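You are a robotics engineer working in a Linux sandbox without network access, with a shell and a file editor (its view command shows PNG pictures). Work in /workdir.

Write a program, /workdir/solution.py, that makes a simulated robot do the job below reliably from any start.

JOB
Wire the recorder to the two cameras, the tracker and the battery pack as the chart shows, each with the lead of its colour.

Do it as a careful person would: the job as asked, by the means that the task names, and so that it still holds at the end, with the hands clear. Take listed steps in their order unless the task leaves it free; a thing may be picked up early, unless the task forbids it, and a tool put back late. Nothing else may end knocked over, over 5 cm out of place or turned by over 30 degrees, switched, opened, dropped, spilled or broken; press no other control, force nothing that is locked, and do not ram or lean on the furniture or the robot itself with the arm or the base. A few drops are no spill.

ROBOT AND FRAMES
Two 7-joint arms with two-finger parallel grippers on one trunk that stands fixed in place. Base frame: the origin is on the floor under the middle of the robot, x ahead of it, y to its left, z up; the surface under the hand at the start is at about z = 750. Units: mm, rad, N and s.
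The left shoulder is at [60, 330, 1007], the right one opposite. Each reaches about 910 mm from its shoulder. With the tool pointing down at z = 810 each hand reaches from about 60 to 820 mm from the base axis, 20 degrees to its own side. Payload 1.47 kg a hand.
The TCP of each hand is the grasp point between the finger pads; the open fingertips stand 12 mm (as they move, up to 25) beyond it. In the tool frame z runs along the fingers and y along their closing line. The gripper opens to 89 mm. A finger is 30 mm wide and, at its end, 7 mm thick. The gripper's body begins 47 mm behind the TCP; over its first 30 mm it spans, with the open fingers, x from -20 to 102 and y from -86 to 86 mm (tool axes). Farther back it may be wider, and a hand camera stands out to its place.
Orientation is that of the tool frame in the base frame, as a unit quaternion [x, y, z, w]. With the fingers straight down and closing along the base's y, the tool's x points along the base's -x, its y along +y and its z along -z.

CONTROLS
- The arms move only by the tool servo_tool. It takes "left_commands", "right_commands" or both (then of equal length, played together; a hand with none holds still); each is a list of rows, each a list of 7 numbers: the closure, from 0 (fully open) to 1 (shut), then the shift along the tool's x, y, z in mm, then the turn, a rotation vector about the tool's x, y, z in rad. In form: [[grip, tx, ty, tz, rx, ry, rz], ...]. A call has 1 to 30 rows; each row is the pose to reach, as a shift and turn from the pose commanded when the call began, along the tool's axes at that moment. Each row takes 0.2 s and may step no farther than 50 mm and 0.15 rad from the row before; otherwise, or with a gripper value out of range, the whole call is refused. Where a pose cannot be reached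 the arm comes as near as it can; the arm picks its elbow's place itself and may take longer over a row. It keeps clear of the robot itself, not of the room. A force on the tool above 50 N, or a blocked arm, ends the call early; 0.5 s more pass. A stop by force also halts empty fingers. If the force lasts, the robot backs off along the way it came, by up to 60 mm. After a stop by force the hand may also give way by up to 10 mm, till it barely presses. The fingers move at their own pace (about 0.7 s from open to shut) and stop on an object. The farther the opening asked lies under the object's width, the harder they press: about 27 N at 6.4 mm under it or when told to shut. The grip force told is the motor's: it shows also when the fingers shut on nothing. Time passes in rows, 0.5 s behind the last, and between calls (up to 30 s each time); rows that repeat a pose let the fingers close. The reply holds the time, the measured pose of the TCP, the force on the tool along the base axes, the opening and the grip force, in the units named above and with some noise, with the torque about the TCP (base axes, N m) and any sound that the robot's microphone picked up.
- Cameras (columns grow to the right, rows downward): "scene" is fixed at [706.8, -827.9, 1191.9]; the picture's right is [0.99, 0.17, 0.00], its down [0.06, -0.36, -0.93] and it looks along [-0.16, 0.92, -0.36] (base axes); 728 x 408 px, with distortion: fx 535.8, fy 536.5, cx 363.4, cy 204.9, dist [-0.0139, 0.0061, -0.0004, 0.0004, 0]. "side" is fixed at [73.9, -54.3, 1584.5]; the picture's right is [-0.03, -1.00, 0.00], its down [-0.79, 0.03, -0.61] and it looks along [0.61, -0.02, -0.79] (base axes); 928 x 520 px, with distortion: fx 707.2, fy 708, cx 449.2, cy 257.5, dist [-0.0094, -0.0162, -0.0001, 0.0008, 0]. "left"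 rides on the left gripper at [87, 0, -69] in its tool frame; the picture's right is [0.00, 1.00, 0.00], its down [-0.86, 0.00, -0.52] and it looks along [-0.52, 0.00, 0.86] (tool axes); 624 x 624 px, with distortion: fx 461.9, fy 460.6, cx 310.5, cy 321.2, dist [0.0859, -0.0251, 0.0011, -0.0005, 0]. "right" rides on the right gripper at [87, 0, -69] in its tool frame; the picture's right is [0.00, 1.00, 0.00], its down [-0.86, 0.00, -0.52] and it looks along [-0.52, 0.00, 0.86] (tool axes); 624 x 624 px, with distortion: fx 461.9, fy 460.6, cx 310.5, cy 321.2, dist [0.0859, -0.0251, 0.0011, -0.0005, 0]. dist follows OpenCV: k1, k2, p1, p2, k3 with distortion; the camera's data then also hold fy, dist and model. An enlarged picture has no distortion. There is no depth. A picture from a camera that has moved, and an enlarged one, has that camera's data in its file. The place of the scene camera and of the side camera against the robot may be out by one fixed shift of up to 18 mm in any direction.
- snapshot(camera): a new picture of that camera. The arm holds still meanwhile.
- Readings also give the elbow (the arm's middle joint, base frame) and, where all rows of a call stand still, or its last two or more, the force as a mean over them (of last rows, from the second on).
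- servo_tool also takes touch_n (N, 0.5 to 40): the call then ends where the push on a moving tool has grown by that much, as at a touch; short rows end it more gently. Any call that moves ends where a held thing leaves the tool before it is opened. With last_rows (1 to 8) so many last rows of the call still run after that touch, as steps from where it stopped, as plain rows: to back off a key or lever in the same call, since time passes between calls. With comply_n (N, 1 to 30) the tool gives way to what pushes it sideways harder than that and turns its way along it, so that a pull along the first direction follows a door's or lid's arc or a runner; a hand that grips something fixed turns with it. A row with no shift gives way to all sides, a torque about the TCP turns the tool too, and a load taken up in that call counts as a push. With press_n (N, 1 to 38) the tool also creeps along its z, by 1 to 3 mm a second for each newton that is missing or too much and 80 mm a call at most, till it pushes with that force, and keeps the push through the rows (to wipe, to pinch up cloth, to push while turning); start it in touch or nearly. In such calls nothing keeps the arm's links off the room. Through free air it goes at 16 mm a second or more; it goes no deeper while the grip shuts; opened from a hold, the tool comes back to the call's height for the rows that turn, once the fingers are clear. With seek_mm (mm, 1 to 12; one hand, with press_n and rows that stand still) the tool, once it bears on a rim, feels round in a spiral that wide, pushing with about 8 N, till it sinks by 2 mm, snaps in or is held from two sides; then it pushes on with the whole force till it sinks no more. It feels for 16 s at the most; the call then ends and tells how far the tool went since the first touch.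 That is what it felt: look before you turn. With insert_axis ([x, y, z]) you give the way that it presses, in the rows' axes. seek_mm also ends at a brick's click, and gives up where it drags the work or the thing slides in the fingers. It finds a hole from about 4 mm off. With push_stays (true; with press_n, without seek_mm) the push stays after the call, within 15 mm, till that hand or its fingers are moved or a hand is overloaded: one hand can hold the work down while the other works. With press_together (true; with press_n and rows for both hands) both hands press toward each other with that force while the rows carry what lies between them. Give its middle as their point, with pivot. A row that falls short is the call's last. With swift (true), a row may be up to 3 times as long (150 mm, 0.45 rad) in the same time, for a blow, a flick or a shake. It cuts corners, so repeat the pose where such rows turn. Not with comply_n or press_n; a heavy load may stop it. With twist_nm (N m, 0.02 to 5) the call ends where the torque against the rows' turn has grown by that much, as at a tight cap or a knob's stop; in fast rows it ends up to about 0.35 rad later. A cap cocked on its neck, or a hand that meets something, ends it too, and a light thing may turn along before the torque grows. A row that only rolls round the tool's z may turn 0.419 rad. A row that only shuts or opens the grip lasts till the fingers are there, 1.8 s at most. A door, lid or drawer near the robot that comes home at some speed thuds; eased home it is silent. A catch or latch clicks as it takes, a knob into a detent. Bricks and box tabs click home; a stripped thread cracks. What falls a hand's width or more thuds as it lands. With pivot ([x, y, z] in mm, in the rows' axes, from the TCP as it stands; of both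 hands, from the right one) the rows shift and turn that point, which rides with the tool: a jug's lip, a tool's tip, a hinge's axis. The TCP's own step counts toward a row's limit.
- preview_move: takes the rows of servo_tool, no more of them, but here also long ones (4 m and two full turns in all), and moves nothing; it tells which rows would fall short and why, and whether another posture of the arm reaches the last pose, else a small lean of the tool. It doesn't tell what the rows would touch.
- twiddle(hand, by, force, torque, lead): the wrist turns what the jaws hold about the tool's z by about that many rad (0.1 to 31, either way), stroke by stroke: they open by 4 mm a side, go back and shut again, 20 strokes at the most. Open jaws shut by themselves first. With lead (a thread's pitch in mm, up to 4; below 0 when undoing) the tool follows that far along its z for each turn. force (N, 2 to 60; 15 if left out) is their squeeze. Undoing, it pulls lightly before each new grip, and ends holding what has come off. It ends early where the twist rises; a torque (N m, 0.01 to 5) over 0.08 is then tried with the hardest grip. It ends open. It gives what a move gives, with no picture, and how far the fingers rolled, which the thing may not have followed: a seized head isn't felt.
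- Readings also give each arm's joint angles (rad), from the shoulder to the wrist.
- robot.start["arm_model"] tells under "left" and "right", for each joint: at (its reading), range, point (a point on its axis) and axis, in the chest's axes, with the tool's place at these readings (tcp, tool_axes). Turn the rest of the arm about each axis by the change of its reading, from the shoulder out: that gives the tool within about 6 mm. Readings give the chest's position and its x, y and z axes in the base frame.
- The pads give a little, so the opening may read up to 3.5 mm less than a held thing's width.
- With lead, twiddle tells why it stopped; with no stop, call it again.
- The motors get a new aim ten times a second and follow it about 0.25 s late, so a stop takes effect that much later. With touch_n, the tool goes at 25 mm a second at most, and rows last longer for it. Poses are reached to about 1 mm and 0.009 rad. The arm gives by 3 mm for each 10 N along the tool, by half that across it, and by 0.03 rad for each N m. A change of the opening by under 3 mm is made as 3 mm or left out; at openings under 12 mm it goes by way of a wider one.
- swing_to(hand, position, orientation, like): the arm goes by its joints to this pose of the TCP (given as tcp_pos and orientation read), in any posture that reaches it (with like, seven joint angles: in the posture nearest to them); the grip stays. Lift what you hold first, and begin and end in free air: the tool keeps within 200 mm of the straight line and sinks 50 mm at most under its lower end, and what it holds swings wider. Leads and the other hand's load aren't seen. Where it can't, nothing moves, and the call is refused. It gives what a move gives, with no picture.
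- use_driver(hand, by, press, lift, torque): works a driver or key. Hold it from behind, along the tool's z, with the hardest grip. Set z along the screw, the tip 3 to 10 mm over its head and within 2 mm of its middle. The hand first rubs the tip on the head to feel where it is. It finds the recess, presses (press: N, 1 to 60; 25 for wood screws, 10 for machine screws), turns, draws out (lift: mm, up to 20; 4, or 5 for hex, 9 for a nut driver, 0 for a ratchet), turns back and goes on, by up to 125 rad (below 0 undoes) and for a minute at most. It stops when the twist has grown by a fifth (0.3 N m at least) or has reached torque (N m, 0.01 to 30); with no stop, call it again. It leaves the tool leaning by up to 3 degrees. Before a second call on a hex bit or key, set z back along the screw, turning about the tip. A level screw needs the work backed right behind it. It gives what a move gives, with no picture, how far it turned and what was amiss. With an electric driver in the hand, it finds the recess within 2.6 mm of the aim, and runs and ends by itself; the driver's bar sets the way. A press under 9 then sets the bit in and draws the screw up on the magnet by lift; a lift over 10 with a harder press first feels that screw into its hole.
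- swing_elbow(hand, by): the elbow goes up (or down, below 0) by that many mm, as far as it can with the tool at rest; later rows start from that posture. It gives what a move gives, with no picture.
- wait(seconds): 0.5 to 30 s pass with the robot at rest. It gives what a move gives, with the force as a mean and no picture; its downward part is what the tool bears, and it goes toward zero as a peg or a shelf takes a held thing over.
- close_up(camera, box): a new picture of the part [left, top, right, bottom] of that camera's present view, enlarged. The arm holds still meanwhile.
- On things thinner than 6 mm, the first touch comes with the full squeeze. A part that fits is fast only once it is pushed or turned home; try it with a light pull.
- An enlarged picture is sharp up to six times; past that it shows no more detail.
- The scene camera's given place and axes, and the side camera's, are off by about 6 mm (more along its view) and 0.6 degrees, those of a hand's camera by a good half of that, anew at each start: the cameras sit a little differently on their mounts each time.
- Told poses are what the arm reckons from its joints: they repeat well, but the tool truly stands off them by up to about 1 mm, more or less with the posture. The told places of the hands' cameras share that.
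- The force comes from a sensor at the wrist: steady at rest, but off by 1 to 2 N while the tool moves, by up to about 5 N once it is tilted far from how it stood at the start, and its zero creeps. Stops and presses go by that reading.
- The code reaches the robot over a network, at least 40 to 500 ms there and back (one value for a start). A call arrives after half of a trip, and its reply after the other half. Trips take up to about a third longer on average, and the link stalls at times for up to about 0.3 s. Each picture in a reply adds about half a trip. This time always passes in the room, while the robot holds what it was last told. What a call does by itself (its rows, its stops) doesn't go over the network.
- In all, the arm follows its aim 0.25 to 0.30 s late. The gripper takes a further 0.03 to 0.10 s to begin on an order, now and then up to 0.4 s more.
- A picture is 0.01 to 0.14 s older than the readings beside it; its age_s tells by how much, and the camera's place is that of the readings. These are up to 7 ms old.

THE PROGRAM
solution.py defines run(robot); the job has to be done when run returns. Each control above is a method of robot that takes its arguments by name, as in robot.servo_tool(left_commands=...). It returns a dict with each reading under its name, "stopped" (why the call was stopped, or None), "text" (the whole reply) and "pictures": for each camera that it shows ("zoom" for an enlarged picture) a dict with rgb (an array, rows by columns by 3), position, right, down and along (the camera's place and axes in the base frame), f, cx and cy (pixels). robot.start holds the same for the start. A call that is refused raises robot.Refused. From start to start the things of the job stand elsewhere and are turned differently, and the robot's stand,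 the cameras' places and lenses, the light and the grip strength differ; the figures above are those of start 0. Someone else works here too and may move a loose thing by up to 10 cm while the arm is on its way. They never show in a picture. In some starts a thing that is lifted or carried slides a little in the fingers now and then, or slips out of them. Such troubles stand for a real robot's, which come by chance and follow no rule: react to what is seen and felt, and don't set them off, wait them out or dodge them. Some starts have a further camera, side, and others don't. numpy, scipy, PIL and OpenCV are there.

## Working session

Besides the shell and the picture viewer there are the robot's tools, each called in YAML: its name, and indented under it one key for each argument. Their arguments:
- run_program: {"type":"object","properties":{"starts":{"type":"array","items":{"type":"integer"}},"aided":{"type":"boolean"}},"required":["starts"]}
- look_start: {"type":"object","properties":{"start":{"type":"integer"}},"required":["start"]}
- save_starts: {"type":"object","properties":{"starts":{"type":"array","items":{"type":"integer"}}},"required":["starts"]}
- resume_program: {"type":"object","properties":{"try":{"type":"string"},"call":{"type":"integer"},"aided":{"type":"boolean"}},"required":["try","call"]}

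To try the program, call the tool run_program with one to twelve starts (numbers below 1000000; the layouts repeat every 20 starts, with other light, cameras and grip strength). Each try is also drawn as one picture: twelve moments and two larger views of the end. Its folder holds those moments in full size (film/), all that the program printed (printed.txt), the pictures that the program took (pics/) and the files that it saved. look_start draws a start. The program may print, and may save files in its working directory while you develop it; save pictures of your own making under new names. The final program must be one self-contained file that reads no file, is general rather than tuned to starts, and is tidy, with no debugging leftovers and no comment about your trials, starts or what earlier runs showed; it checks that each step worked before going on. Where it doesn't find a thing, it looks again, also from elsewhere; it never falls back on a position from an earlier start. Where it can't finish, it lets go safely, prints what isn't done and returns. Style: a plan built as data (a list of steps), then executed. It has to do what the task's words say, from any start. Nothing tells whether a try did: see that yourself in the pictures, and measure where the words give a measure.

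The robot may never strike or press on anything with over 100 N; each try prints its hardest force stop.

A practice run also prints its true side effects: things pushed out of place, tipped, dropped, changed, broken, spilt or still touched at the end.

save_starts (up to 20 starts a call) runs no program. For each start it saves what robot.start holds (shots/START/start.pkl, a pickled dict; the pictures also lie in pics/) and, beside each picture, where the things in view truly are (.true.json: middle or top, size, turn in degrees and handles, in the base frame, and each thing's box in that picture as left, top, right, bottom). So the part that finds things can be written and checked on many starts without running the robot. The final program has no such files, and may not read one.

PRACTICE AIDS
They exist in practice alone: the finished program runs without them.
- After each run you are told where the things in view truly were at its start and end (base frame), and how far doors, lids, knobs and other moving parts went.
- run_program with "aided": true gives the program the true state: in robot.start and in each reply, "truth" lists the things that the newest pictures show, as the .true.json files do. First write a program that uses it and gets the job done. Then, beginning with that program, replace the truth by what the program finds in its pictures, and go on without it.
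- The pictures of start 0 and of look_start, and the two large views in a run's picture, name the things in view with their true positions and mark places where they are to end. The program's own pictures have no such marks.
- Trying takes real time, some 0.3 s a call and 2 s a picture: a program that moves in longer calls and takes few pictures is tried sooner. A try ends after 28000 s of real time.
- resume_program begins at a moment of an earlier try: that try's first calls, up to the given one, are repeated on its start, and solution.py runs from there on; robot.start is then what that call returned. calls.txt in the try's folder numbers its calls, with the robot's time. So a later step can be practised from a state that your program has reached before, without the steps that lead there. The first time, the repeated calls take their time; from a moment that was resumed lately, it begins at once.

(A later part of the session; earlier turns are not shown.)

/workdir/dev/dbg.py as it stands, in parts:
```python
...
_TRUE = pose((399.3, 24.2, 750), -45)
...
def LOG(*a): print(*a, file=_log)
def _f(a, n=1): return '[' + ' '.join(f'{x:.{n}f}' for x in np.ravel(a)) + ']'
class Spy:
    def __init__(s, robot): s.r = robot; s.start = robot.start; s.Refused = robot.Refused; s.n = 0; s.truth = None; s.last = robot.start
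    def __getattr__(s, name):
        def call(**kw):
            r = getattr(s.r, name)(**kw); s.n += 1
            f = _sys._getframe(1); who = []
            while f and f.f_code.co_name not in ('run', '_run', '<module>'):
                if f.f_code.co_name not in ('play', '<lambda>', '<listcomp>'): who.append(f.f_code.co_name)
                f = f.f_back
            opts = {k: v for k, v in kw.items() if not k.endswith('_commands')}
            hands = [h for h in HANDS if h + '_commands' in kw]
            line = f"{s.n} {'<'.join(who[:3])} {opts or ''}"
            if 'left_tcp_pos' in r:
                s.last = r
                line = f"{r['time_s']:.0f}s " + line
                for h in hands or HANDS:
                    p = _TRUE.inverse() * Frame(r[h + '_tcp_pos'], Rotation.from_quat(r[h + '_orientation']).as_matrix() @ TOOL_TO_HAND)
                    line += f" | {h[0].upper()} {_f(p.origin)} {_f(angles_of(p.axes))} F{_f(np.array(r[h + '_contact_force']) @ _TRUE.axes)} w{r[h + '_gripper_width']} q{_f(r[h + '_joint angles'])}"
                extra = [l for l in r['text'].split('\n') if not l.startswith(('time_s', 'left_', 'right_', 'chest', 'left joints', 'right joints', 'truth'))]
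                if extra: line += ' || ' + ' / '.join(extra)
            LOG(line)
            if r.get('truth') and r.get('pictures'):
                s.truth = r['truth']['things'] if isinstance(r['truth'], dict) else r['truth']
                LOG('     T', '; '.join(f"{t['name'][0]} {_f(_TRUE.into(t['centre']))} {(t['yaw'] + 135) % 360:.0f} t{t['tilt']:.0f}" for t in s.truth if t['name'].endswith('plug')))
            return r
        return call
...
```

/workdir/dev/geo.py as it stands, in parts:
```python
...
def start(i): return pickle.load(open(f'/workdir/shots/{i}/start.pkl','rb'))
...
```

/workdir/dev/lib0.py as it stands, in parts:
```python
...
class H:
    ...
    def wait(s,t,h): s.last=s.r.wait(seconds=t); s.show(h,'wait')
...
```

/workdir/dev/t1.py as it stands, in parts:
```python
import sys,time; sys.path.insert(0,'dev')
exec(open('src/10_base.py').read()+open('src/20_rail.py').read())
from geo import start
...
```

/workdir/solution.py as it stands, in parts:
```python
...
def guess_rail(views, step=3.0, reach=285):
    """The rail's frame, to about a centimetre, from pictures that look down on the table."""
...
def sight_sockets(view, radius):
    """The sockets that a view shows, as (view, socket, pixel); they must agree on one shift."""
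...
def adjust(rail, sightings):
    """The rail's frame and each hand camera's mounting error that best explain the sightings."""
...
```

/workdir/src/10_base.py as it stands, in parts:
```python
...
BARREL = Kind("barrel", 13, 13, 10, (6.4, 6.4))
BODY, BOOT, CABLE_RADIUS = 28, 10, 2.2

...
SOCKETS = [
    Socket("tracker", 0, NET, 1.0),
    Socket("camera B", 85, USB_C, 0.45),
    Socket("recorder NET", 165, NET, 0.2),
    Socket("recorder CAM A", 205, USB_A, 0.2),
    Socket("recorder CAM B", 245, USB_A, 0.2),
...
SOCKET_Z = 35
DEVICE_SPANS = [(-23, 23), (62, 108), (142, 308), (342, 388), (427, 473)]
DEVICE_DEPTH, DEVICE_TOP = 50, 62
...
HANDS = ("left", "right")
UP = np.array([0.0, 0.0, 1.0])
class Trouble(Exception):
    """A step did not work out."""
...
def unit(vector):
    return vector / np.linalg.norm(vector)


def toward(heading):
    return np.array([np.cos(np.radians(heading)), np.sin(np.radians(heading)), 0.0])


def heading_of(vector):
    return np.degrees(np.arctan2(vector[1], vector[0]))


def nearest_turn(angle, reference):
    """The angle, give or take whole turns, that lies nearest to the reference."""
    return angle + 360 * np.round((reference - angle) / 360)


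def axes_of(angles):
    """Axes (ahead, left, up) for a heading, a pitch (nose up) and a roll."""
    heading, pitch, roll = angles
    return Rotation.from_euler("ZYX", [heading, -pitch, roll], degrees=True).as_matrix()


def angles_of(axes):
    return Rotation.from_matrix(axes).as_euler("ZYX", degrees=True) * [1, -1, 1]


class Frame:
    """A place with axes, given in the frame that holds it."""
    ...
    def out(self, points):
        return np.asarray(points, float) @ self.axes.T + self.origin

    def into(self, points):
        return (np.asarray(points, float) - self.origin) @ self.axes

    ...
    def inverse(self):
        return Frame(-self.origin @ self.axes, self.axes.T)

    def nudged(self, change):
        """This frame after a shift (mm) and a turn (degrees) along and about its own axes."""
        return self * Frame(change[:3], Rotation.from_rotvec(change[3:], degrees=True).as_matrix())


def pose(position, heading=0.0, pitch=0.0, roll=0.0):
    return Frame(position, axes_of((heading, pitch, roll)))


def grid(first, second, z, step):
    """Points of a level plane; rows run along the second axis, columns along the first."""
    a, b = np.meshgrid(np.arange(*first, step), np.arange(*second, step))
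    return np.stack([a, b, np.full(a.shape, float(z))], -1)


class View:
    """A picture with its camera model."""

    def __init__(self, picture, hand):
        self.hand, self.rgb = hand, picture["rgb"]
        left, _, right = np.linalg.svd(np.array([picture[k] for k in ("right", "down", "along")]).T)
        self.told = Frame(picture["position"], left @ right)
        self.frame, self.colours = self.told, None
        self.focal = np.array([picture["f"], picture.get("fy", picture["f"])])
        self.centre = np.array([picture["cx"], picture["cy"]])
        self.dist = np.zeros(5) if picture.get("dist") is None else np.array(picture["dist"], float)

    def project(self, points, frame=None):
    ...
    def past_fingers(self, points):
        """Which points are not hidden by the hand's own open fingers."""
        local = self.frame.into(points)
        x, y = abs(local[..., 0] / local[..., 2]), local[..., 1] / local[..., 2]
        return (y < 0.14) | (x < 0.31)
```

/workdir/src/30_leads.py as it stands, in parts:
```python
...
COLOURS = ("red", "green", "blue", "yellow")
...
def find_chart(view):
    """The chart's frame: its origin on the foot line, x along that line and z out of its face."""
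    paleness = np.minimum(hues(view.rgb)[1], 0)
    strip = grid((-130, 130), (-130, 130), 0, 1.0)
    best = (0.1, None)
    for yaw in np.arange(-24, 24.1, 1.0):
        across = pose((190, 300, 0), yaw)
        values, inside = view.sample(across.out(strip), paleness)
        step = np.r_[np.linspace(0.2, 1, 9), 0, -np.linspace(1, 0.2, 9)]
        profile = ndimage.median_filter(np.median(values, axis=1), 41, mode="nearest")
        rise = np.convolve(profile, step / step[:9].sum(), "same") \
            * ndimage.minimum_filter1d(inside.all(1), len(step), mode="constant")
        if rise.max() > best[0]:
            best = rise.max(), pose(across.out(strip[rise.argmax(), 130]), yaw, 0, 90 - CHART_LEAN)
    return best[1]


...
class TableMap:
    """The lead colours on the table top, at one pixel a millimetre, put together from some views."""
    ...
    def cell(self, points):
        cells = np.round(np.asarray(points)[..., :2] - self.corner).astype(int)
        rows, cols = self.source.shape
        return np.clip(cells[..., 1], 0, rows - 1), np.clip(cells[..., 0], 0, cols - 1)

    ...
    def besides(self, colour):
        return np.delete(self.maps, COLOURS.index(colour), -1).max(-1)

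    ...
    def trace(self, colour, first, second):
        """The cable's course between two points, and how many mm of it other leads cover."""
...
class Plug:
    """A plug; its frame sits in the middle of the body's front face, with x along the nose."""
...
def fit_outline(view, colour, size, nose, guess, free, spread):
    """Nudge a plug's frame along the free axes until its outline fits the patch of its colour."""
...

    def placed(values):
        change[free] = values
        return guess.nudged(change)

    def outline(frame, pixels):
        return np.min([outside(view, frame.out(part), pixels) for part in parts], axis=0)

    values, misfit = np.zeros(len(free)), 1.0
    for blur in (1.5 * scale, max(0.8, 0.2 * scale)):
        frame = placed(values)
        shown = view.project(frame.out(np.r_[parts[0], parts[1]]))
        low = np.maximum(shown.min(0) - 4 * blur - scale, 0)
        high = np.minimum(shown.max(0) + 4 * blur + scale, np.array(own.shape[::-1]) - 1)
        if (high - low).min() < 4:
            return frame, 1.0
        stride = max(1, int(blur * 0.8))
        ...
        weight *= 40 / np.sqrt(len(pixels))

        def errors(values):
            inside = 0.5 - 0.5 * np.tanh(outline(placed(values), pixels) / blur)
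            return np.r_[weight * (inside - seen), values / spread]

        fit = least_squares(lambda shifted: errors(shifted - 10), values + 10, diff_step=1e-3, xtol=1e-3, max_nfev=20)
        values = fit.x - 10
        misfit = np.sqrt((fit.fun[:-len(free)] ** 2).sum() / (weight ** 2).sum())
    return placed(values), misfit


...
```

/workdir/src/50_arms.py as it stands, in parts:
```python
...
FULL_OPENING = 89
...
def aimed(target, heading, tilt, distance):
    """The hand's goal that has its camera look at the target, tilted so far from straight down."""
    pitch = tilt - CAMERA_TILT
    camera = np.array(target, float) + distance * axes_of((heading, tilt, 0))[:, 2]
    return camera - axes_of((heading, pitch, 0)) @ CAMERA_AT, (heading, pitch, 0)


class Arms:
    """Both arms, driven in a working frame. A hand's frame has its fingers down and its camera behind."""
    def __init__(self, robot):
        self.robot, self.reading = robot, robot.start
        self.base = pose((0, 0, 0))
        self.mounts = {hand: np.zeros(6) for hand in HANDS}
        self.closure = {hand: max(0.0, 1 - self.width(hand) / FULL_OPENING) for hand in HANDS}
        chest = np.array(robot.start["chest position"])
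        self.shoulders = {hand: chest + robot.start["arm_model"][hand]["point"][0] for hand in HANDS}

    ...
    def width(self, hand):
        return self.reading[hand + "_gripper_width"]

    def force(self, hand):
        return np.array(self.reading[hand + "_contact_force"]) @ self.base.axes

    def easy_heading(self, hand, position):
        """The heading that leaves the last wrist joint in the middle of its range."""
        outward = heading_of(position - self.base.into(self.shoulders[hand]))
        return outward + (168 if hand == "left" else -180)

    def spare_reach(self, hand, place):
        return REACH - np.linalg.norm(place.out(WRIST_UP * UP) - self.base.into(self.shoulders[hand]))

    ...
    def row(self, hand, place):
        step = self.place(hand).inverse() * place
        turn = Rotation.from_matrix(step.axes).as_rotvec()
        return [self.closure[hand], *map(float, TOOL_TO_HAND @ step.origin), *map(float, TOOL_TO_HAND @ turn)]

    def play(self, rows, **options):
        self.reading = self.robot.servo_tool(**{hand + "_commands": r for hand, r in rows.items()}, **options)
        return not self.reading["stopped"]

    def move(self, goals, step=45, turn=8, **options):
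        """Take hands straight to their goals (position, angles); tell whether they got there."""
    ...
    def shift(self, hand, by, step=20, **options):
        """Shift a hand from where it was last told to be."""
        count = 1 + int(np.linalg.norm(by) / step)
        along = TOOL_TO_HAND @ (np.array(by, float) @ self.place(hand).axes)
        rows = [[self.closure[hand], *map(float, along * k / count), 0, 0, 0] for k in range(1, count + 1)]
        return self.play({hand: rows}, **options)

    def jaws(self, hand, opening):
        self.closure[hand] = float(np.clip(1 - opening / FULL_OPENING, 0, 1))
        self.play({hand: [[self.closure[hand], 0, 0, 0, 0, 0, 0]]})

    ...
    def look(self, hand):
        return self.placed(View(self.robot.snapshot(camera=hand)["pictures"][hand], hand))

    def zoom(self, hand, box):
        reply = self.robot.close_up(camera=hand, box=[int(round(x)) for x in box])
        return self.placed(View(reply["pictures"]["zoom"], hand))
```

View /workdir/v/a.png

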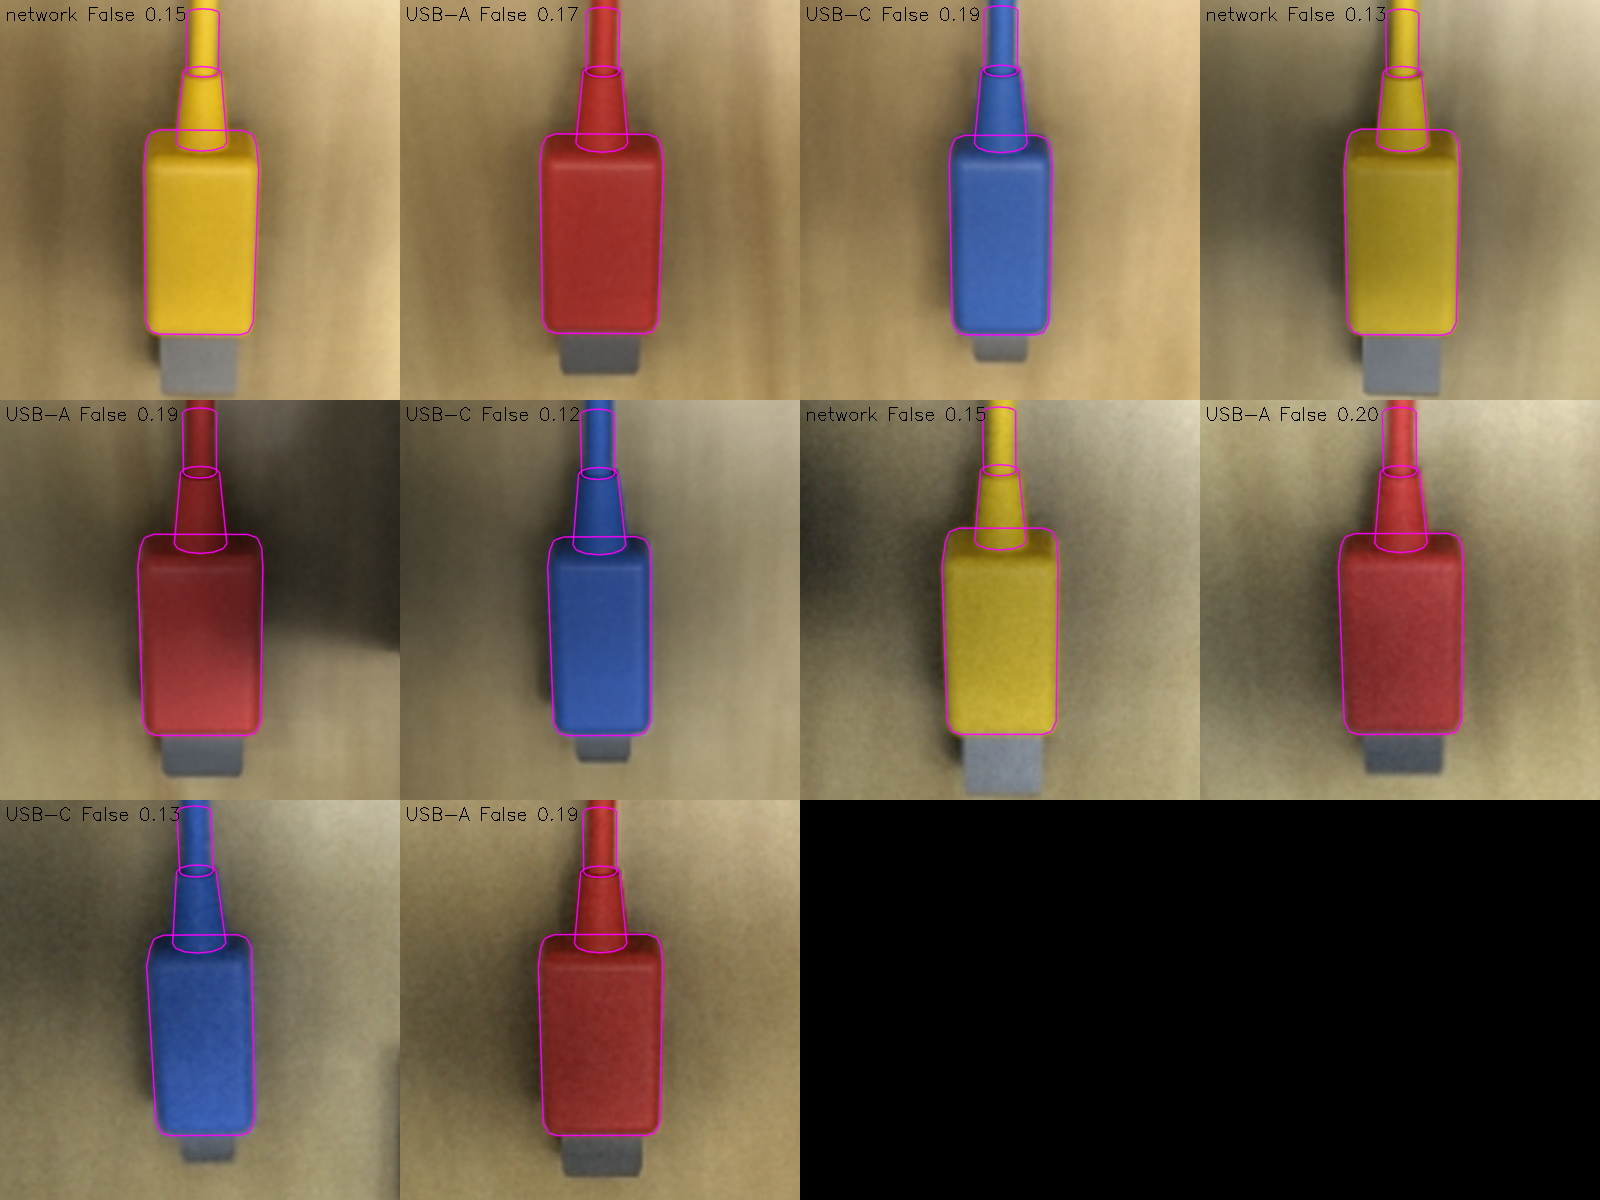

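```bash
cd /workdir; python3 - <<'EOF'
s=open('src/30_leads.py').read()
s=s.replace('''    strip = grid((-130, 130), (-130, 130), 0, 1.0)
''','''    strip = grid((-130, 131), (-130, 130), 0, 1.0)[:, ::10]
''')
s=s.replace('''ndimage.median_filter(np.median(values, axis=1), 41, mode="nearest")''','''ndimage.median_filter(values, (41, 1), mode="nearest").mean(1)''')
s=s.replace("strip[rise.argmax(), 130]","strip[rise.argmax(), 13]")
s=s.replace('''        def errors(values):
            inside = 0.5 - 0.5 * np.tanh(outline(placed(values), pixels) / blur)
            return np.r_[weight * (inside - seen), values / spread]
''','''        def errors(values):
            inside = 0.5 - 0.5 * np.tanh((outline(placed(values), pixels) - values[-1]) / blur)
            return np.r_[weight * (inside - seen), values / np.r_[spread, 0.3]]
''')
s=s.replace("change[free] = values\n","change[free] = values[:-1]\n").replace("values, misfit = np.zeros(len(free)), 1.0","values, misfit = np.zeros(len(free) + 1), 1.0").replace("fit.fun[:-len(free)]","fit.fun[:-len(values)]")
open('src/30_leads.py','w').write(s)
s=open('src/10_base.py').read()
s=s.replace("28, 10, 2.2","28, 10, 2.0")
s=s.replace('''    def __init__(self, picture, hand):
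        self.hand, self.rgb = hand, picture["rgb"]''','''    def __init__(self, picture, hand, wide_open=True):
        self.hand, self.rgb, self.wide_open = hand, picture["rgb"], wide_open''')
s=s.replace('''own open fingers."""''','''own fingers."""''').replace("(y < 0.14) | (x < 0.31)","(y < 0.14) | ((x < 0.31) & self.wide_open)")
open('src/10_base.py','w').write(s)
s=open('src/50_arms.py').read()
s=s.replace('''        return self.placed(View(self.robot.snapshot(camera=hand)["pictures"][hand], hand))''','''        reply = self.robot.snapshot(camera=hand)
        return self.placed(View(reply["pictures"][hand], hand, self.width(hand) > 85))''')
s=s.replace('''    def zoom(self, hand, box):
        reply = self.robot.close_up(camera=hand, box=[int(round(x)) for x in box])
        return self.placed(View(reply["pictures"]["zoom"], hand))
''','''    def zoom(self, hand, point, radius):
        """An enlarged picture of a ball around a point."""
        lens = View(self.robot.start["pictures"][hand], hand)
        camera = self.place(hand) * self.cameras[hand].nudged(self.mounts[hand])
        half = radius * lens.focal[0] / np.linalg.norm(point - camera.origin)
        middle = np.clip(lens.project(point, camera), half, np.array(lens.rgb.shape[1::-1]) - half)
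        reply = self.robot.close_up(camera=hand, box=[int(x) for x in np.r_[middle - half, middle + half]])
        return self.placed(View(reply["pictures"]["zoom"], hand))

    def rest(self, seconds=0.5):
        self.reading = self.robot.wait(seconds=seconds)

    def go(self, hand, place, **options):
        return self.move({hand: (place.origin, angles_of(place.axes))}, **options)

    def settle(self, hand, place):
        """Trim a hand's place until the readings agree with it."""
        for _ in range(4):
            error = self.place(hand).inverse() * place
            if np.linalg.norm(error.origin) < 0.35 and Rotation.from_matrix(error.axes).magnitude() < 0.008:
                return
            self.play({hand: [self.row(hand, place)] * 2})
''')
s=s.replace('''        chest = np.array(''','''        self.cameras = {hand: self.place(hand).inverse() * View(robot.start["pictures"][hand], hand).told
                        for hand in HANDS}
        chest = np.array(''')
open('src/50_arms.py','w').write(s)
EOF
cat > src/40_grasp.py <<'EOF'
# ---------------------------------------------------------------- choosing grasps

FINGER_END = 24.7
GRASP_BEHIND = 20
Grasp = namedtuple("Grasp", "place opening cost")


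def finger_ends(opening):
    """Points on the ends of both fingers, in the hand's frame."""
    return np.array([(x, side * (opening / 2 + y), -FINGER_END)
                     for x in np.linspace(-15, 15, 9) for side in (-1, 1) for y in (0, 3.5, 7)])


def hand_shape(opening):
    """Points on the outside of the hand, in the hand's frame."""
    pad = opening / 2
    knuckle = 52 + 0.4 * opening
    profile = [(0, pad + 7, 15), (12, pad + 7, 15), (13, pad + 13, 15), (30, pad + 13, 15), (48, pad + 14, 15),
               (55, pad + 21, 17), (62, pad + 27, 20), (64, (pad + 27 + knuckle) / 2, 20), (64, knuckle, 20),
               (72, knuckle, 20), (100, 55, 35), (160, 55, 45), (230, 65, 65)]
    points = [(x * depth, side * y, height - FINGER_END) for height, y, depth in profile
              for x in np.linspace(-1, 1, 7) for side in (-1, 1)]
    return np.array(points + [(x, y, 72 - FINGER_END) for x in (-102, -72, -40) for y in (-17, 17)])


def box_distance(points, low, high):
    beyond = np.maximum(np.array(low) - points, points - np.array(high))
    return np.linalg.norm(np.maximum(beyond, 0), axis=-1) + np.minimum(beyond.max(-1), 0)


def room_at(points, chart, seated):
    """How far the points keep from the rail, the chart and the plugs already in their sockets."""
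    boxes = [((a, 0, 0), (b, DEVICE_DEPTH, DEVICE_TOP)) for a, b in DEVICE_SPANS]
    boxes += [((u - 11, 21, 0), (u + 11, 43, 65)) for u in (85, 365)]
    boxes += [((-38, 4, -5), (488, 45, 2))]
    boxes += [((s.u - 9, -BODY - 2 * BOOT, SOCKET_Z - 8), (s.u + 9, 0, SOCKET_Z + 8)) for s in seated]
    dome = np.linalg.norm(points - [0, 32, DEVICE_TOP], axis=-1) - 14.5
    return min(dome.min(), chart.into(points)[:, 2].min() - 4,
               *(box_distance(points, *box).min() for box in boxes))


def hand_over(point, heading, pitch, roll, opening, aside=0.0):
    """The hand's place that has its fingers around a point and just above the table."""
    axes = axes_of((heading, pitch, roll))
    height = 1.2 - (finger_ends(opening) @ axes[2]).min()
    return Frame(point + axes[:, 2] * (height - point[2]) / axes[2, 2] + aside * axes[:, 1], axes)


class GraspChooser:
    """Tries leans and openings for a grasp, against the reach, the fixed things and the other leads."""

    def __init__(self, arms, table, chart, seated):
        self.arms, self.table, self.chart, self.seated = arms, table, chart, seated

    def best(self, hand, colour, point, heading, leans, gaps):
        clutter = self.table.besides(colour)
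        grasps = []
        for (pitch, roll), (opening, aside) in itertools.product(leans, gaps):
            place = hand_over(point, heading, pitch, roll, opening, aside)
            if self.arms.spare_reach(hand, place) < 0:
                continue
            shape = place.out(hand_shape(opening))
            room = min(room_at(shape + lift * place.axes[:, 2], self.chart, self.seated) for lift in (0, 8, 16))
            if room < 1.2:
                continue
            swept = place.out(np.concatenate([finger_ends(w) for w in (opening + 3, opening - 4, 4)]))
            touched = np.count_nonzero(clutter[self.table.cell(swept)] > 0.5)
            cost = abs(roll) + 0.6 * abs(pitch) + 2 * abs(aside) + 3 * max(0.0, 4 - room) - 0.3 * opening
            grasps.append(Grasp(place, opening, cost + (25 + touched) * (touched > 1)))
        return min(grasps, key=lambda grasp: grasp.cost, default=None)

    def for_plug(self, hand, plug, backwards):
        """A grasp on a plug's body; backwards, the camera stands over the nose instead of the cable."""
        leans = [(pitch, roll) for pitch in (0, -8, 8, -16, 16) for roll in (0, -4, 4, -8, 8, -12, 12)]
        gaps = [(plug.across + 11, 0), (plug.across + 6, 0), (plug.across + 7, -2), (plug.across + 7, 2)]
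        return self.best(hand, plug.colour, plug.frame.out([-GRASP_BEHIND, 0, 0]),
                         plug.heading + 180 * backwards, leans, gaps)

    def for_cable(self, hand, colour, course):
        """A pinch on a cable, as near to the start of its course as there is room for."""
        grasps = []
        for k in range(8, min(len(course) - 8, 200), 2):
            heading = heading_of(course[k - 8] - course[k + 8])
            if abs(nearest_turn(heading, self.arms.easy_heading(hand, course[k]))
                   - self.arms.easy_heading(hand, course[k])) > 120:
                heading += 180
            grasp = self.best(hand, colour, course[k], heading, [(0, 0), (0, -5), (0, 5)],
                              [(13, 0), (13, -3), (13, 3)])
            if grasp:
                grasps.append(grasp._replace(cost=grasp.cost + 0.2 * k))
        return min(grasps, key=lambda grasp: grasp.cost, default=None)


EOF
cat > src/60_job.py <<'EOF'
# ---------------------------------------------------------------- the steps of the job

Step = namedtuple("Step", "action args")
Lead = namedtuple("Lead", "colour plugs course covered")
PARKED = {"left": ((-70, 20, 260), (170, 0, 0)), "right": ((470, -50, 240), (190, 0, 0))}
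SOCKET_VIEWS = {
    "right": [(370, 25, 45, 260), (420, 140, 42, 220), (380, 100, 58, 210), (300, 115, 38, 200)],
    "left": [(100, 90, 45, 240), (60, 55, 40, 200), (120, 90, 62, 210), (60, 135, 45, 200)],
}
TOW_HEIGHT, TOW_SPAN = 210, 310


class Job:
    def __init__(self, robot):
        self.arms = Arms(robot)
        self.chart, self.wiring, self.table = None, {}, None
        self.held, self.seated = {}, set()
        self.leads = {}

    def kinds(self, colour):
        return [socket.kind for socket in self.wiring[colour]]

    def chooser(self, table):
        return GraspChooser(self.arms, table, self.chart, self.seated)

    def must_move(self, goals, **options):
        if not self.arms.move(goals, **options):
            raise Trouble("a hand did not get where it was sent")

    def must_go(self, hand, place, **options):
        self.must_move({hand: (place.origin, angles_of(place.axes))}, **options)

    def park(self, *hands):
        self.must_move({hand: PARKED[hand] for hand in hands})

    # ---- looking around

    def find_rail(self):
        arms = self.arms
        arms.base = guess_rail([View(arms.robot.start["pictures"][hand], hand) for hand in HANDS])
        sightings = []
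        for hand, views in SOCKET_VIEWS.items():
            for u, heading, tilt, distance in views:
                self.must_move({hand: aimed((u, 0, SOCKET_Z), heading, tilt, distance)})
                arms.rest()
                sightings += sight_sockets(arms.look(hand), 10 if sightings else 16)
                arms.base, arms.mounts, error = adjust(arms.base, sightings)
            if hand == "right":
                self.park(hand)
        LOG('CAL', arms.base.origin, angles_of(arms.base.axes)[0], arms.mounts, error, len(sightings))  #dev
        _pk.dump(dict(base=(arms.base.origin, arms.base.axes), mounts=arms.mounts), open('cal.pkl', 'wb'))  #dev

    def read_chart(self):
        self.must_move({"left": aimed((150, 340, 100), 90, 60, 420)})
        view = self.arms.look("left")
        self.chart = find_chart(view)
        colours = self.chart and read_chart(view, self.chart)
        LOG('CHART', self.chart.origin, angles_of(self.chart.axes), colours)  #dev
        if not colours:
            raise Trouble("the chart could not be read")
        self.wiring = {colour: [s for s, c in zip(SOCKETS, colours) if c == colour] for colour in COLOURS}

    def survey(self):
        arms = self.arms
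        self.must_move({"left": aimed((90, 130, 0), 270, 0, 340)})
        self.must_move({"right": aimed((390, 130, 0), 270, 0, 340)})
        self.table = TableMap([arms.look(hand) for hand in HANDS], self.chart)
        self.leads = {}
        for colour, sockets in self.wiring.items():
            if not self.seated & set(sockets):
                plugs = sorted(self.table.plugs(colour, self.kinds(colour))[:2], key=lambda plug: plug.middle[0])
                if len(plugs) == 2:
                    self.leads[colour] = Lead(colour, plugs, *self.table.trace(colour, plugs[0].tail, plugs[1].tail))
                    LOG('LEAD', colour, [(p.kind.name, p.middle.round(), round(p.heading), round(p.misfit, 2)) for p in plugs], self.leads[colour].covered)  #dev

    def next_lead(self):
        """The lead to take next: one that lies on top, has room around its plug and is near the rail."""
        def effort(lead):
            grasp = self.chooser(self.table).for_plug("left", lead.plugs[0], False)
            LOG('EFFORT', lead.colour, grasp and (angles_of(grasp.place.axes), grasp.opening, grasp.cost))  #dev
            return 60 * (lead.covered > 3) + 2 * lead.covered + (grasp.cost if grasp else 45) \
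                + 0.15 * lead.plugs[1].middle[1]

        if not self.leads:
            raise Trouble("no whole lead was found on the table")
        return min(self.leads.values(), key=effort)

    def look_at_plug(self, hand, colour, near, heading, backwards):
        """Hover over a plug and find it anew; gives the plug and the map around it."""
        arms = self.arms
        for _ in range(3):
            hover = pose((near[0], near[1], 135), heading + 180 * backwards)
            while min(arms.spare_reach(hand, hover), room_at(hover.out(hand_shape(30)), self.chart, ()) - 15) < 0:
                hover.origin += 10 * toward(heading_of(arms.base.into(arms.shoulders[hand]) - hover.origin))
            self.must_go(hand, hover)
            arms.rest()
            table = TableMap([arms.look(hand)], self.chart,
                             ((near[0] - 160, near[0] + 160), (near[1] - 160, near[1] + 160)))
            plug = min(table.plugs(colour, self.kinds(colour)), default=None,
                       key=lambda plug: np.linalg.norm(plug.middle - near))
            if plug is None:
                break
            LOG('SEEN', colour, plug.kind.name, plug.on_side, plug.frame.out([(plug.kind.nose - 38) / 2, 0, 0]), plug.heading, plug.misfit)  #dev
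            if np.linalg.norm((plug.middle - near)[:2]) < 35 and abs(nearest_turn(plug.heading - heading, 0)) < 30:
                return plug, table
            near, heading = plug.middle, plug.heading
        raise Trouble(f"the {colour} plug is not where it was")

    # ---- handling

    def close_on(self, hand, grasp):
        """Lower the fingers along their own line into a grasp and shut them."""
        arms = self.arms
        arms.jaws(hand, grasp.opening)
        self.must_go(hand, grasp.place * pose(85 * UP))
        above = grasp.place * pose(40 * UP)
        if arms.go(hand, grasp.place * pose(70 * UP)):
            arms.settle(hand, grasp.place * pose(70 * UP))
        arms.go(hand, grasp.place * pose(4 * UP), step=5, touch_n=5)
        if np.linalg.norm(arms.place(hand).origin - grasp.place.origin) > 7:
            raise Trouble("the fingers met something on their way down")
        arms.settle(hand, grasp.place * pose(4 * UP))
        arms.go(hand, grasp.place, step=2, touch_n=4)
        arms.jaws(hand, 0)

    def pick(self, hand, plug, table, backwards):
        arms = self.arms
        grasp = self.chooser(table).for_plug(hand, plug, backwards)
        if grasp is None:
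            raise Trouble(f"there is no room to grip the {plug.colour} plug")
        LOG('GRASP', angles_of(grasp.place.axes), grasp.opening, grasp.cost)  #dev
        self.close_on(hand, grasp)
        if abs(arms.width(hand) - plug.kind.width) > 1.4:
            raise Trouble(f"the grip on the {plug.colour} plug is wrong")
        lying = arms.place(hand).inverse() * plug.frame
        pitch = angles_of(lying.axes)[1]
        self.held[hand] = Plug(plug.colour, plug.kind, pose(lying.origin * [1, 0, 1], 180 * backwards, pitch), 0)
        self.inspect(hand)  #dev
        arms.go(hand, arms.place(hand) * pose(75 * UP), step=20)

    def inspect(self, hand):
        """See how a held plug sits in the fingers."""
        arms, plug = self.arms, self.held[hand]
        place = arms.place(hand)
        view = arms.zoom(hand, place.out(plug.middle), 32)
        frame, misfit = fit_outline(view, plug.colour, (plug.kind.width, plug.kind.height), plug.kind.nose,
                                    place * plug.frame, [0, 1, 2, 4, 5], [6, 1, 6, 15, 1])
        frame = place.inverse() * frame
        LOG('INHAND', hand, plug.kind.name, plug.frame.origin, angles_of(plug.frame.axes), '->', frame.origin, angles_of(frame.axes), misfit)  #dev

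    def take_first(self, lead):
        self.park("right")
        self.arms.jaws("left", 30)
        plug = lead.plugs[0]
        self.pick("left", *self.look_at_plug("left", lead.colour, plug.middle, plug.heading, False), False)

    def tow_goal(self, colour, far):
        """A clear spot in the right hand's reach that the far plug can be drawn to, and the way there."""
        clutter = cv2.GaussianBlur(self.table.besides(colour), (0, 0), 14)
        options = []
        for heading, length in itertools.product(range(160, 215, 5), range(20, 320, 10)):
            spot = far + length * toward(heading)
            hand = spot + TOW_SPAN * toward(heading)
            short = -self.arms.spare_reach("right", pose(spot * [1, 1, 0] + 30 * UP))
            options.append((600 * clutter[self.table.cell(spot)] + max(0, short + 10) + 2 * max(0, 105 - spot[1])
                            + 0.5 * max(0, -50 - hand[0]) + 0.3 * max(0, 40 - hand[1]) + 0.02 * length
                            + 0.1 * abs(heading - 180), heading, length))
        _, heading, length = min(options)
        return far + length * toward(heading), heading

    def take_second(self, lead):
        arms, far = self.arms, lead.plugs[1].middle
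        arms.jaws("right", 30)
        for attempt in range(3):
            spot, heading = self.tow_goal(lead.colour, far)
            LOG('TOW', far, spot, heading)  #dev
            for point in (far, spot):
                target = (point + TOW_SPAN * toward(heading)) * [1, 1, 0] + TOW_HEIGHT * UP
                while arms.spare_reach("left", pose(target)) < 0:
                    target += 10 * toward(heading)
                self.must_move({"left": (target, (heading, 0, 0))}, step=20)
            plug, table = self.look_at_plug("right", lead.colour, spot, heading + 180, True)
            grasp = self.chooser(table).for_plug("right", plug, True)
            if grasp and grasp.cost < 15:
                break
            far = plug.middle
        self.pick("right", plug, table, True)

    def carry(self, colour):
        """Lift the lead over the rail and bend it so that both noses point at the sockets."""
        arms = self.arms
        left, right = (arms.place(hand).origin for hand in HANDS)
        across = unit((left - right) * [1, 1, 0])
        high = right + 30 * toward(heading_of(arms.base.into(arms.shoulders["right"]) - right))
        high[2] = 220
        heading = heading_of(across)
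        first = self.wiring[colour][0].u
        self.must_move({"left": (high + 310 * across, (heading, 0, 0)), "right": (high, (heading, 0, 0))}, step=25)
        u = min(first, 100)
        self.must_move({"left": ((u - 35, -70, 220), (180, 0, 0)), "right": ((u + 275, -70, 220), (180, 0, 0))}, step=25)
        self.must_move({"left": ((u, -70, 160), (90, 0, 0)), "right": ((u + 240, -70, 160), (270, 0, 0))}, step=25, turn=6)
        roll = self.plug_place("left", self.wiring[colour][0], 20)[1]
        self.must_move({"left": ((first, -60, 110), (90, 0, roll)), "right": ((first + 240, -60, 120), (270, 0, 0))}, step=25)

    def plug_place(self, hand, socket, gap):
        """The hand's place that has the held plug's nose so far before the socket, and the roll it needs."""
        plug = self.held[hand]
        for roll in (0, -6, -12, -18, -24) if socket.kind is BARREL else (0,):
            place = pose((socket.u, -plug.kind.nose - gap, SOCKET_Z), 90, 0, roll) * plug.frame.inverse()
            if self.arms.spare_reach(hand, place) > 15:
                break
        return place, roll

    def depth(self, hand):
        """How far the held plug's body is from the devices' faces."""
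        return -(self.arms.place(hand) * self.held[hand].frame).origin[1]

    def insert(self, hand, socket):
        arms, plug = self.arms, self.held[hand]
        front = self.plug_place(hand, socket, 4)[0]
        self.must_go(hand, pose((0, -15, 35)) * front, step=25)
        self.inspect(hand)
        self.must_go(hand, pose((0, -6, 0)) * front, step=10)
        arms.settle(hand, front)
        arms.zoom(hand, np.array([socket.u, -10, SOCKET_Z]), 32)  #dev
        for du, dz in [(0, 0), (0, 1.3), (0, -1.3), (1.3, 0), (-1.3, 0), (1.3, 1.3), (-1.3, 1.3), (1.3, -1.3), (-1.3, -1.3)]:
            if du or dz:
                arms.settle(hand, pose((du, 1, dz)) * front)
            arms.shift(hand, (0, plug.kind.nose + 12, 0), step=2, touch_n=5)
            LOG('TRY', du, dz, self.depth(hand), plug.kind.nose)  #dev
            if self.depth(hand) < plug.kind.nose - 2:
                break
            arms.shift(hand, (0, -6, 0))
        else:
            raise Trouble(f"the {plug.colour} plug did not find the {socket.name} socket")
        for _ in range(14):
            arms.shift(hand, (0, 2, 0))
            LOG('PUSH', self.depth(hand), arms.force(hand))  #dev
            if -arms.force(hand)[1] > 26:
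                break
        for _ in range(8):
            push = -arms.force(hand)[1]
            if push < 1:
                break
            arms.shift(hand, (0, -max(1.5, 0.55 * push), 0))
        LOG('END', self.depth(hand), arms.force(hand), (arms.place(hand) * plug.frame).origin)  #dev
        arms.jaws(hand, plug.kind.width + 9)
        del self.held[hand]
        self.seated.add(socket)
        arms.shift(hand, 70 * arms.place(hand).axes[:, 2])
        self.park(hand)
        arms.jaws(hand, FULL_OPENING)


def run(robot):
    job = Job(robot)
    job.find_rail()
    job.read_chart()
    for _ in range(4):
        job.survey()
        lead = job.next_lead()
        job.take_first(lead)
        job.take_second(lead)
        job.carry(lead.colour)
        for hand, socket in zip(HANDS, job.wiring[lead.colour]):
            job.insert(hand, socket)
EOF
cat > dev/build.sh <<'EOF'
#!/bin/bash
cd /workdir
if [ "$1" = final ]; then cat src/[0-8]*.py | grep -v '#dev$' > solution.py
else cat src/[0-8]*.py $@ dev/dbg.py > solution.py; fi
python3 -m py_compile solution.py
EOF
chmod +x dev/build.sh
python3 - <<'EOF'
s=open('dev/dbg.py').read()
s=s.replace('''q{_f(r[h + '_joint angles'])}"''','''q{_f(r[h + '_joint angles'][5:])} e{_f(_TRUE.into(r[h + '_elbow']), 0)}"''')
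s=s.replace('''{t['tilt']:.0f}" for t in s.truth if t['name'].endswith('plug')))''','''{t['tilt']:.0f}" for t in s.truth if t['name'].endswith('plug') and s.changed(t)))''')
s=s.replace('''    def __getattr__(s, name):''','''    seen = set()
    def changed(s, t):
        k = (t['name'], *np.round(t['centre']), round(t['yaw']), round(t['tilt'])); new = k not in s.seen; s.seen.add(k); return new
    def __getattr__(s, name):''')
open('dev/dbg.py','w').write(s)
EOF
dev/build.sh
```

```text
(no output)
```

run_program:
  starts: [8,3]
  aided: true

```text
start 8: the program crashed; ended at 204 s after 132 calls; force stops 0; side effects: wr red lead a is still touched; wr red lead b is still touched; picture: runs/010_start8/film.png
truly, at the start (base frame, mm): yellow lead middle [691.0, 74.0, 753.0]; yellow plug middle [827.0, -62.0, 757.0], turned -130.0 degrees; yellow plug middle [570.0, 225.0, 757.0], turned 35.0 degrees; red lead middle [660.0, -100.0, 752.0]; red plug middle [544.0, 52.0, 755.0], turned 37.0 degrees; red plug middle [775.0, -250.0, 755.0], turned -143.0 degrees; blue lead middle [775.0, -28.0, 752.0]; blue plug middle [883.0, -185.0, 755.0], turned -145.0 degrees; blue plug middle [668.0, 129.0, 755.0], turned 35.0 degrees; green lead middle [650.0, 10.0, 752.0]; green plug middle [522.0, 151.0, 756.0], turned 42.0 degrees; green plug middle [779.0, -131.0, 756.0], turned -138.0 degrees
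truly, at the end (base frame, mm): yellow lead middle [691.0, 74.0, 753.0]; yellow plug middle [827.0, -62.0, 757.0], turned -130.0 degrees; yellow plug middle [570.0, 225.0, 757.0], turned 35.0 degrees; red lead middle [546.0, -291.0, 802.0]; red plug middle [524.0, -140.0, 783.0], turned -45.0 degrees; red plug middle [675.0, -330.0, 845.0], turned -45.0 degrees; blue lead middle [775.0, -28.0, 752.0]; blue plug middle [883.0, -185.0, 755.0], turned -145.0 degrees; blue plug middle [668.0, 129.0, 755.0], turned 35.0 degrees; green lead middle [650.0, 10.0, 752.0]; green plug middle [522.0, 151.0, 756.0], turned 42.0 degrees; green plug middle [779.0, -131.0, 756.0], turned -138.0 degrees; camera box middle [785.0, -439.0, 771.0], turned -41.0 degrees; shipping label middle [877.0, -340.0, 825.0], turned -45.0 degrees; label feeder middle [895.0, -321.0, 787.0], turned -45.0 degrees; return carton left bottom flap middle [905.0, -594.0, 759.0], turned to 0.0 degrees (shut 90.0, open 0.0)
truly, parts that move: return carton left wall turns from 90 (shut) to 0 (open) degrees: 2 at the start, 2 to 2 on the way, 2 at the end; return carton left bottom flap turns from 90 (shut) to 0 (open) degrees: 0 at the start, 0 to 0 on the way, 0 at the end
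Traceback (most recent call last):
  File "solution.py", line 1032, in run
    _run(spy)
    ~~~~^^^^^
  File "solution.py", line 990, in run
    job.insert(hand, socket)
    ~~~~~~~~~~^^^^^^^^^^^^^^
  File "solution.py", line 959, in insert
    raise Trouble(f"the {plug.colour} plug did not find the {socket.name} socket")
<run_path>.Trouble: the red plug did not find the recorder CAM A socket

start 3: the program crashed; ended at 47 s after 28 calls; force stops 0; side effects: none; picture: runs/010_start3/film.png
truly, at the start (base frame, mm): yellow lead middle [652.0, 42.0, 753.0]; yellow plug middle [794.0, -88.0, 757.0], turned -132.0 degrees; yellow plug middle [509.0, 171.0, 757.0], turned 48.0 degrees; red lead middle [605.0, -61.0, 752.0]; red plug middle [489.0, 90.0, 755.0], turned 38.0 degrees; red plug middle [722.0, -210.0, 755.0], turned -142.0 degrees; blue lead middle [722.0, 33.0, 752.0]; blue plug middle [859.0, -100.0, 755.0], turned -134.0 degrees; blue plug middle [586.0, 165.0, 755.0], turned 46.0 degrees; green lead middle [715.0, -55.0, 752.0]; green plug middle [582.0, 82.0, 756.0], turned 44.0 degrees; green plug middle [850.0, -190.0, 756.0], turned -136.0 degrees
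truly, at the end (base frame, mm): yellow lead middle [652.0, 42.0, 753.0]; yellow plug middle [794.0, -88.0, 757.0], turned -132.0 degrees; yellow plug middle [509.0, 171.0, 757.0], turned 48.0 degrees; red lead middle [605.0, -61.0, 752.0]; red plug middle [489.0, 90.0, 755.0], turned 38.0 degrees; red plug middle [722.0, -210.0, 755.0], turned -142.0 degrees; blue lead middle [722.0, 33.0, 752.0]; blue plug middle [859.0, -100.0, 755.0], turned -134.0 degrees; blue plug middle [586.0, 165.0, 755.0], turned 46.0 degrees; green lead middle [715.0, -55.0, 752.0]; green plug middle [582.0, 82.0, 756.0], turned 44.0 degrees; green plug middle [850.0, -190.0, 756.0], turned -136.0 degrees; shipping label middle [877.0, -339.0, 825.0], turned -45.0 degrees; camera box middle [785.0, -438.0, 771.0], turned -41.0 degrees; label feeder middle [895.0, -321.0, 787.0], turned -45.0 degrees; wiring chart middle [848.0, 82.0, 883.0], turned -45.0 degrees
truly, parts that move: return carton left wall turns from 90 (shut) to 0 (open) degrees: 2 at the start, 2 to 2 on the way, 2 at the end; return carton left bottom flap turns from 90 (shut) to 0 (open) degrees: 0 at the start, 0 to 0 on the way, 0 at the end
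Traceback (most recent call last):
  File "solution.py", line 1032, in run
    _run(spy)
    ~~~~^^^^^
  File "solution.py", line 982, in run
    job.read_chart()
    ~~~~~~~~~~~~~~^^
  File "solution.py", line 784, in read_chart
    raise Trouble("the chart could not be read")
<run_path>.Trouble: the chart could not be read
```

```bash
cd /workdir; wc -l runs/010*/log.txt
```

```text
   39 runs/010_start3/log.txt
  176 runs/010_start8/log.txt
  215 total
```

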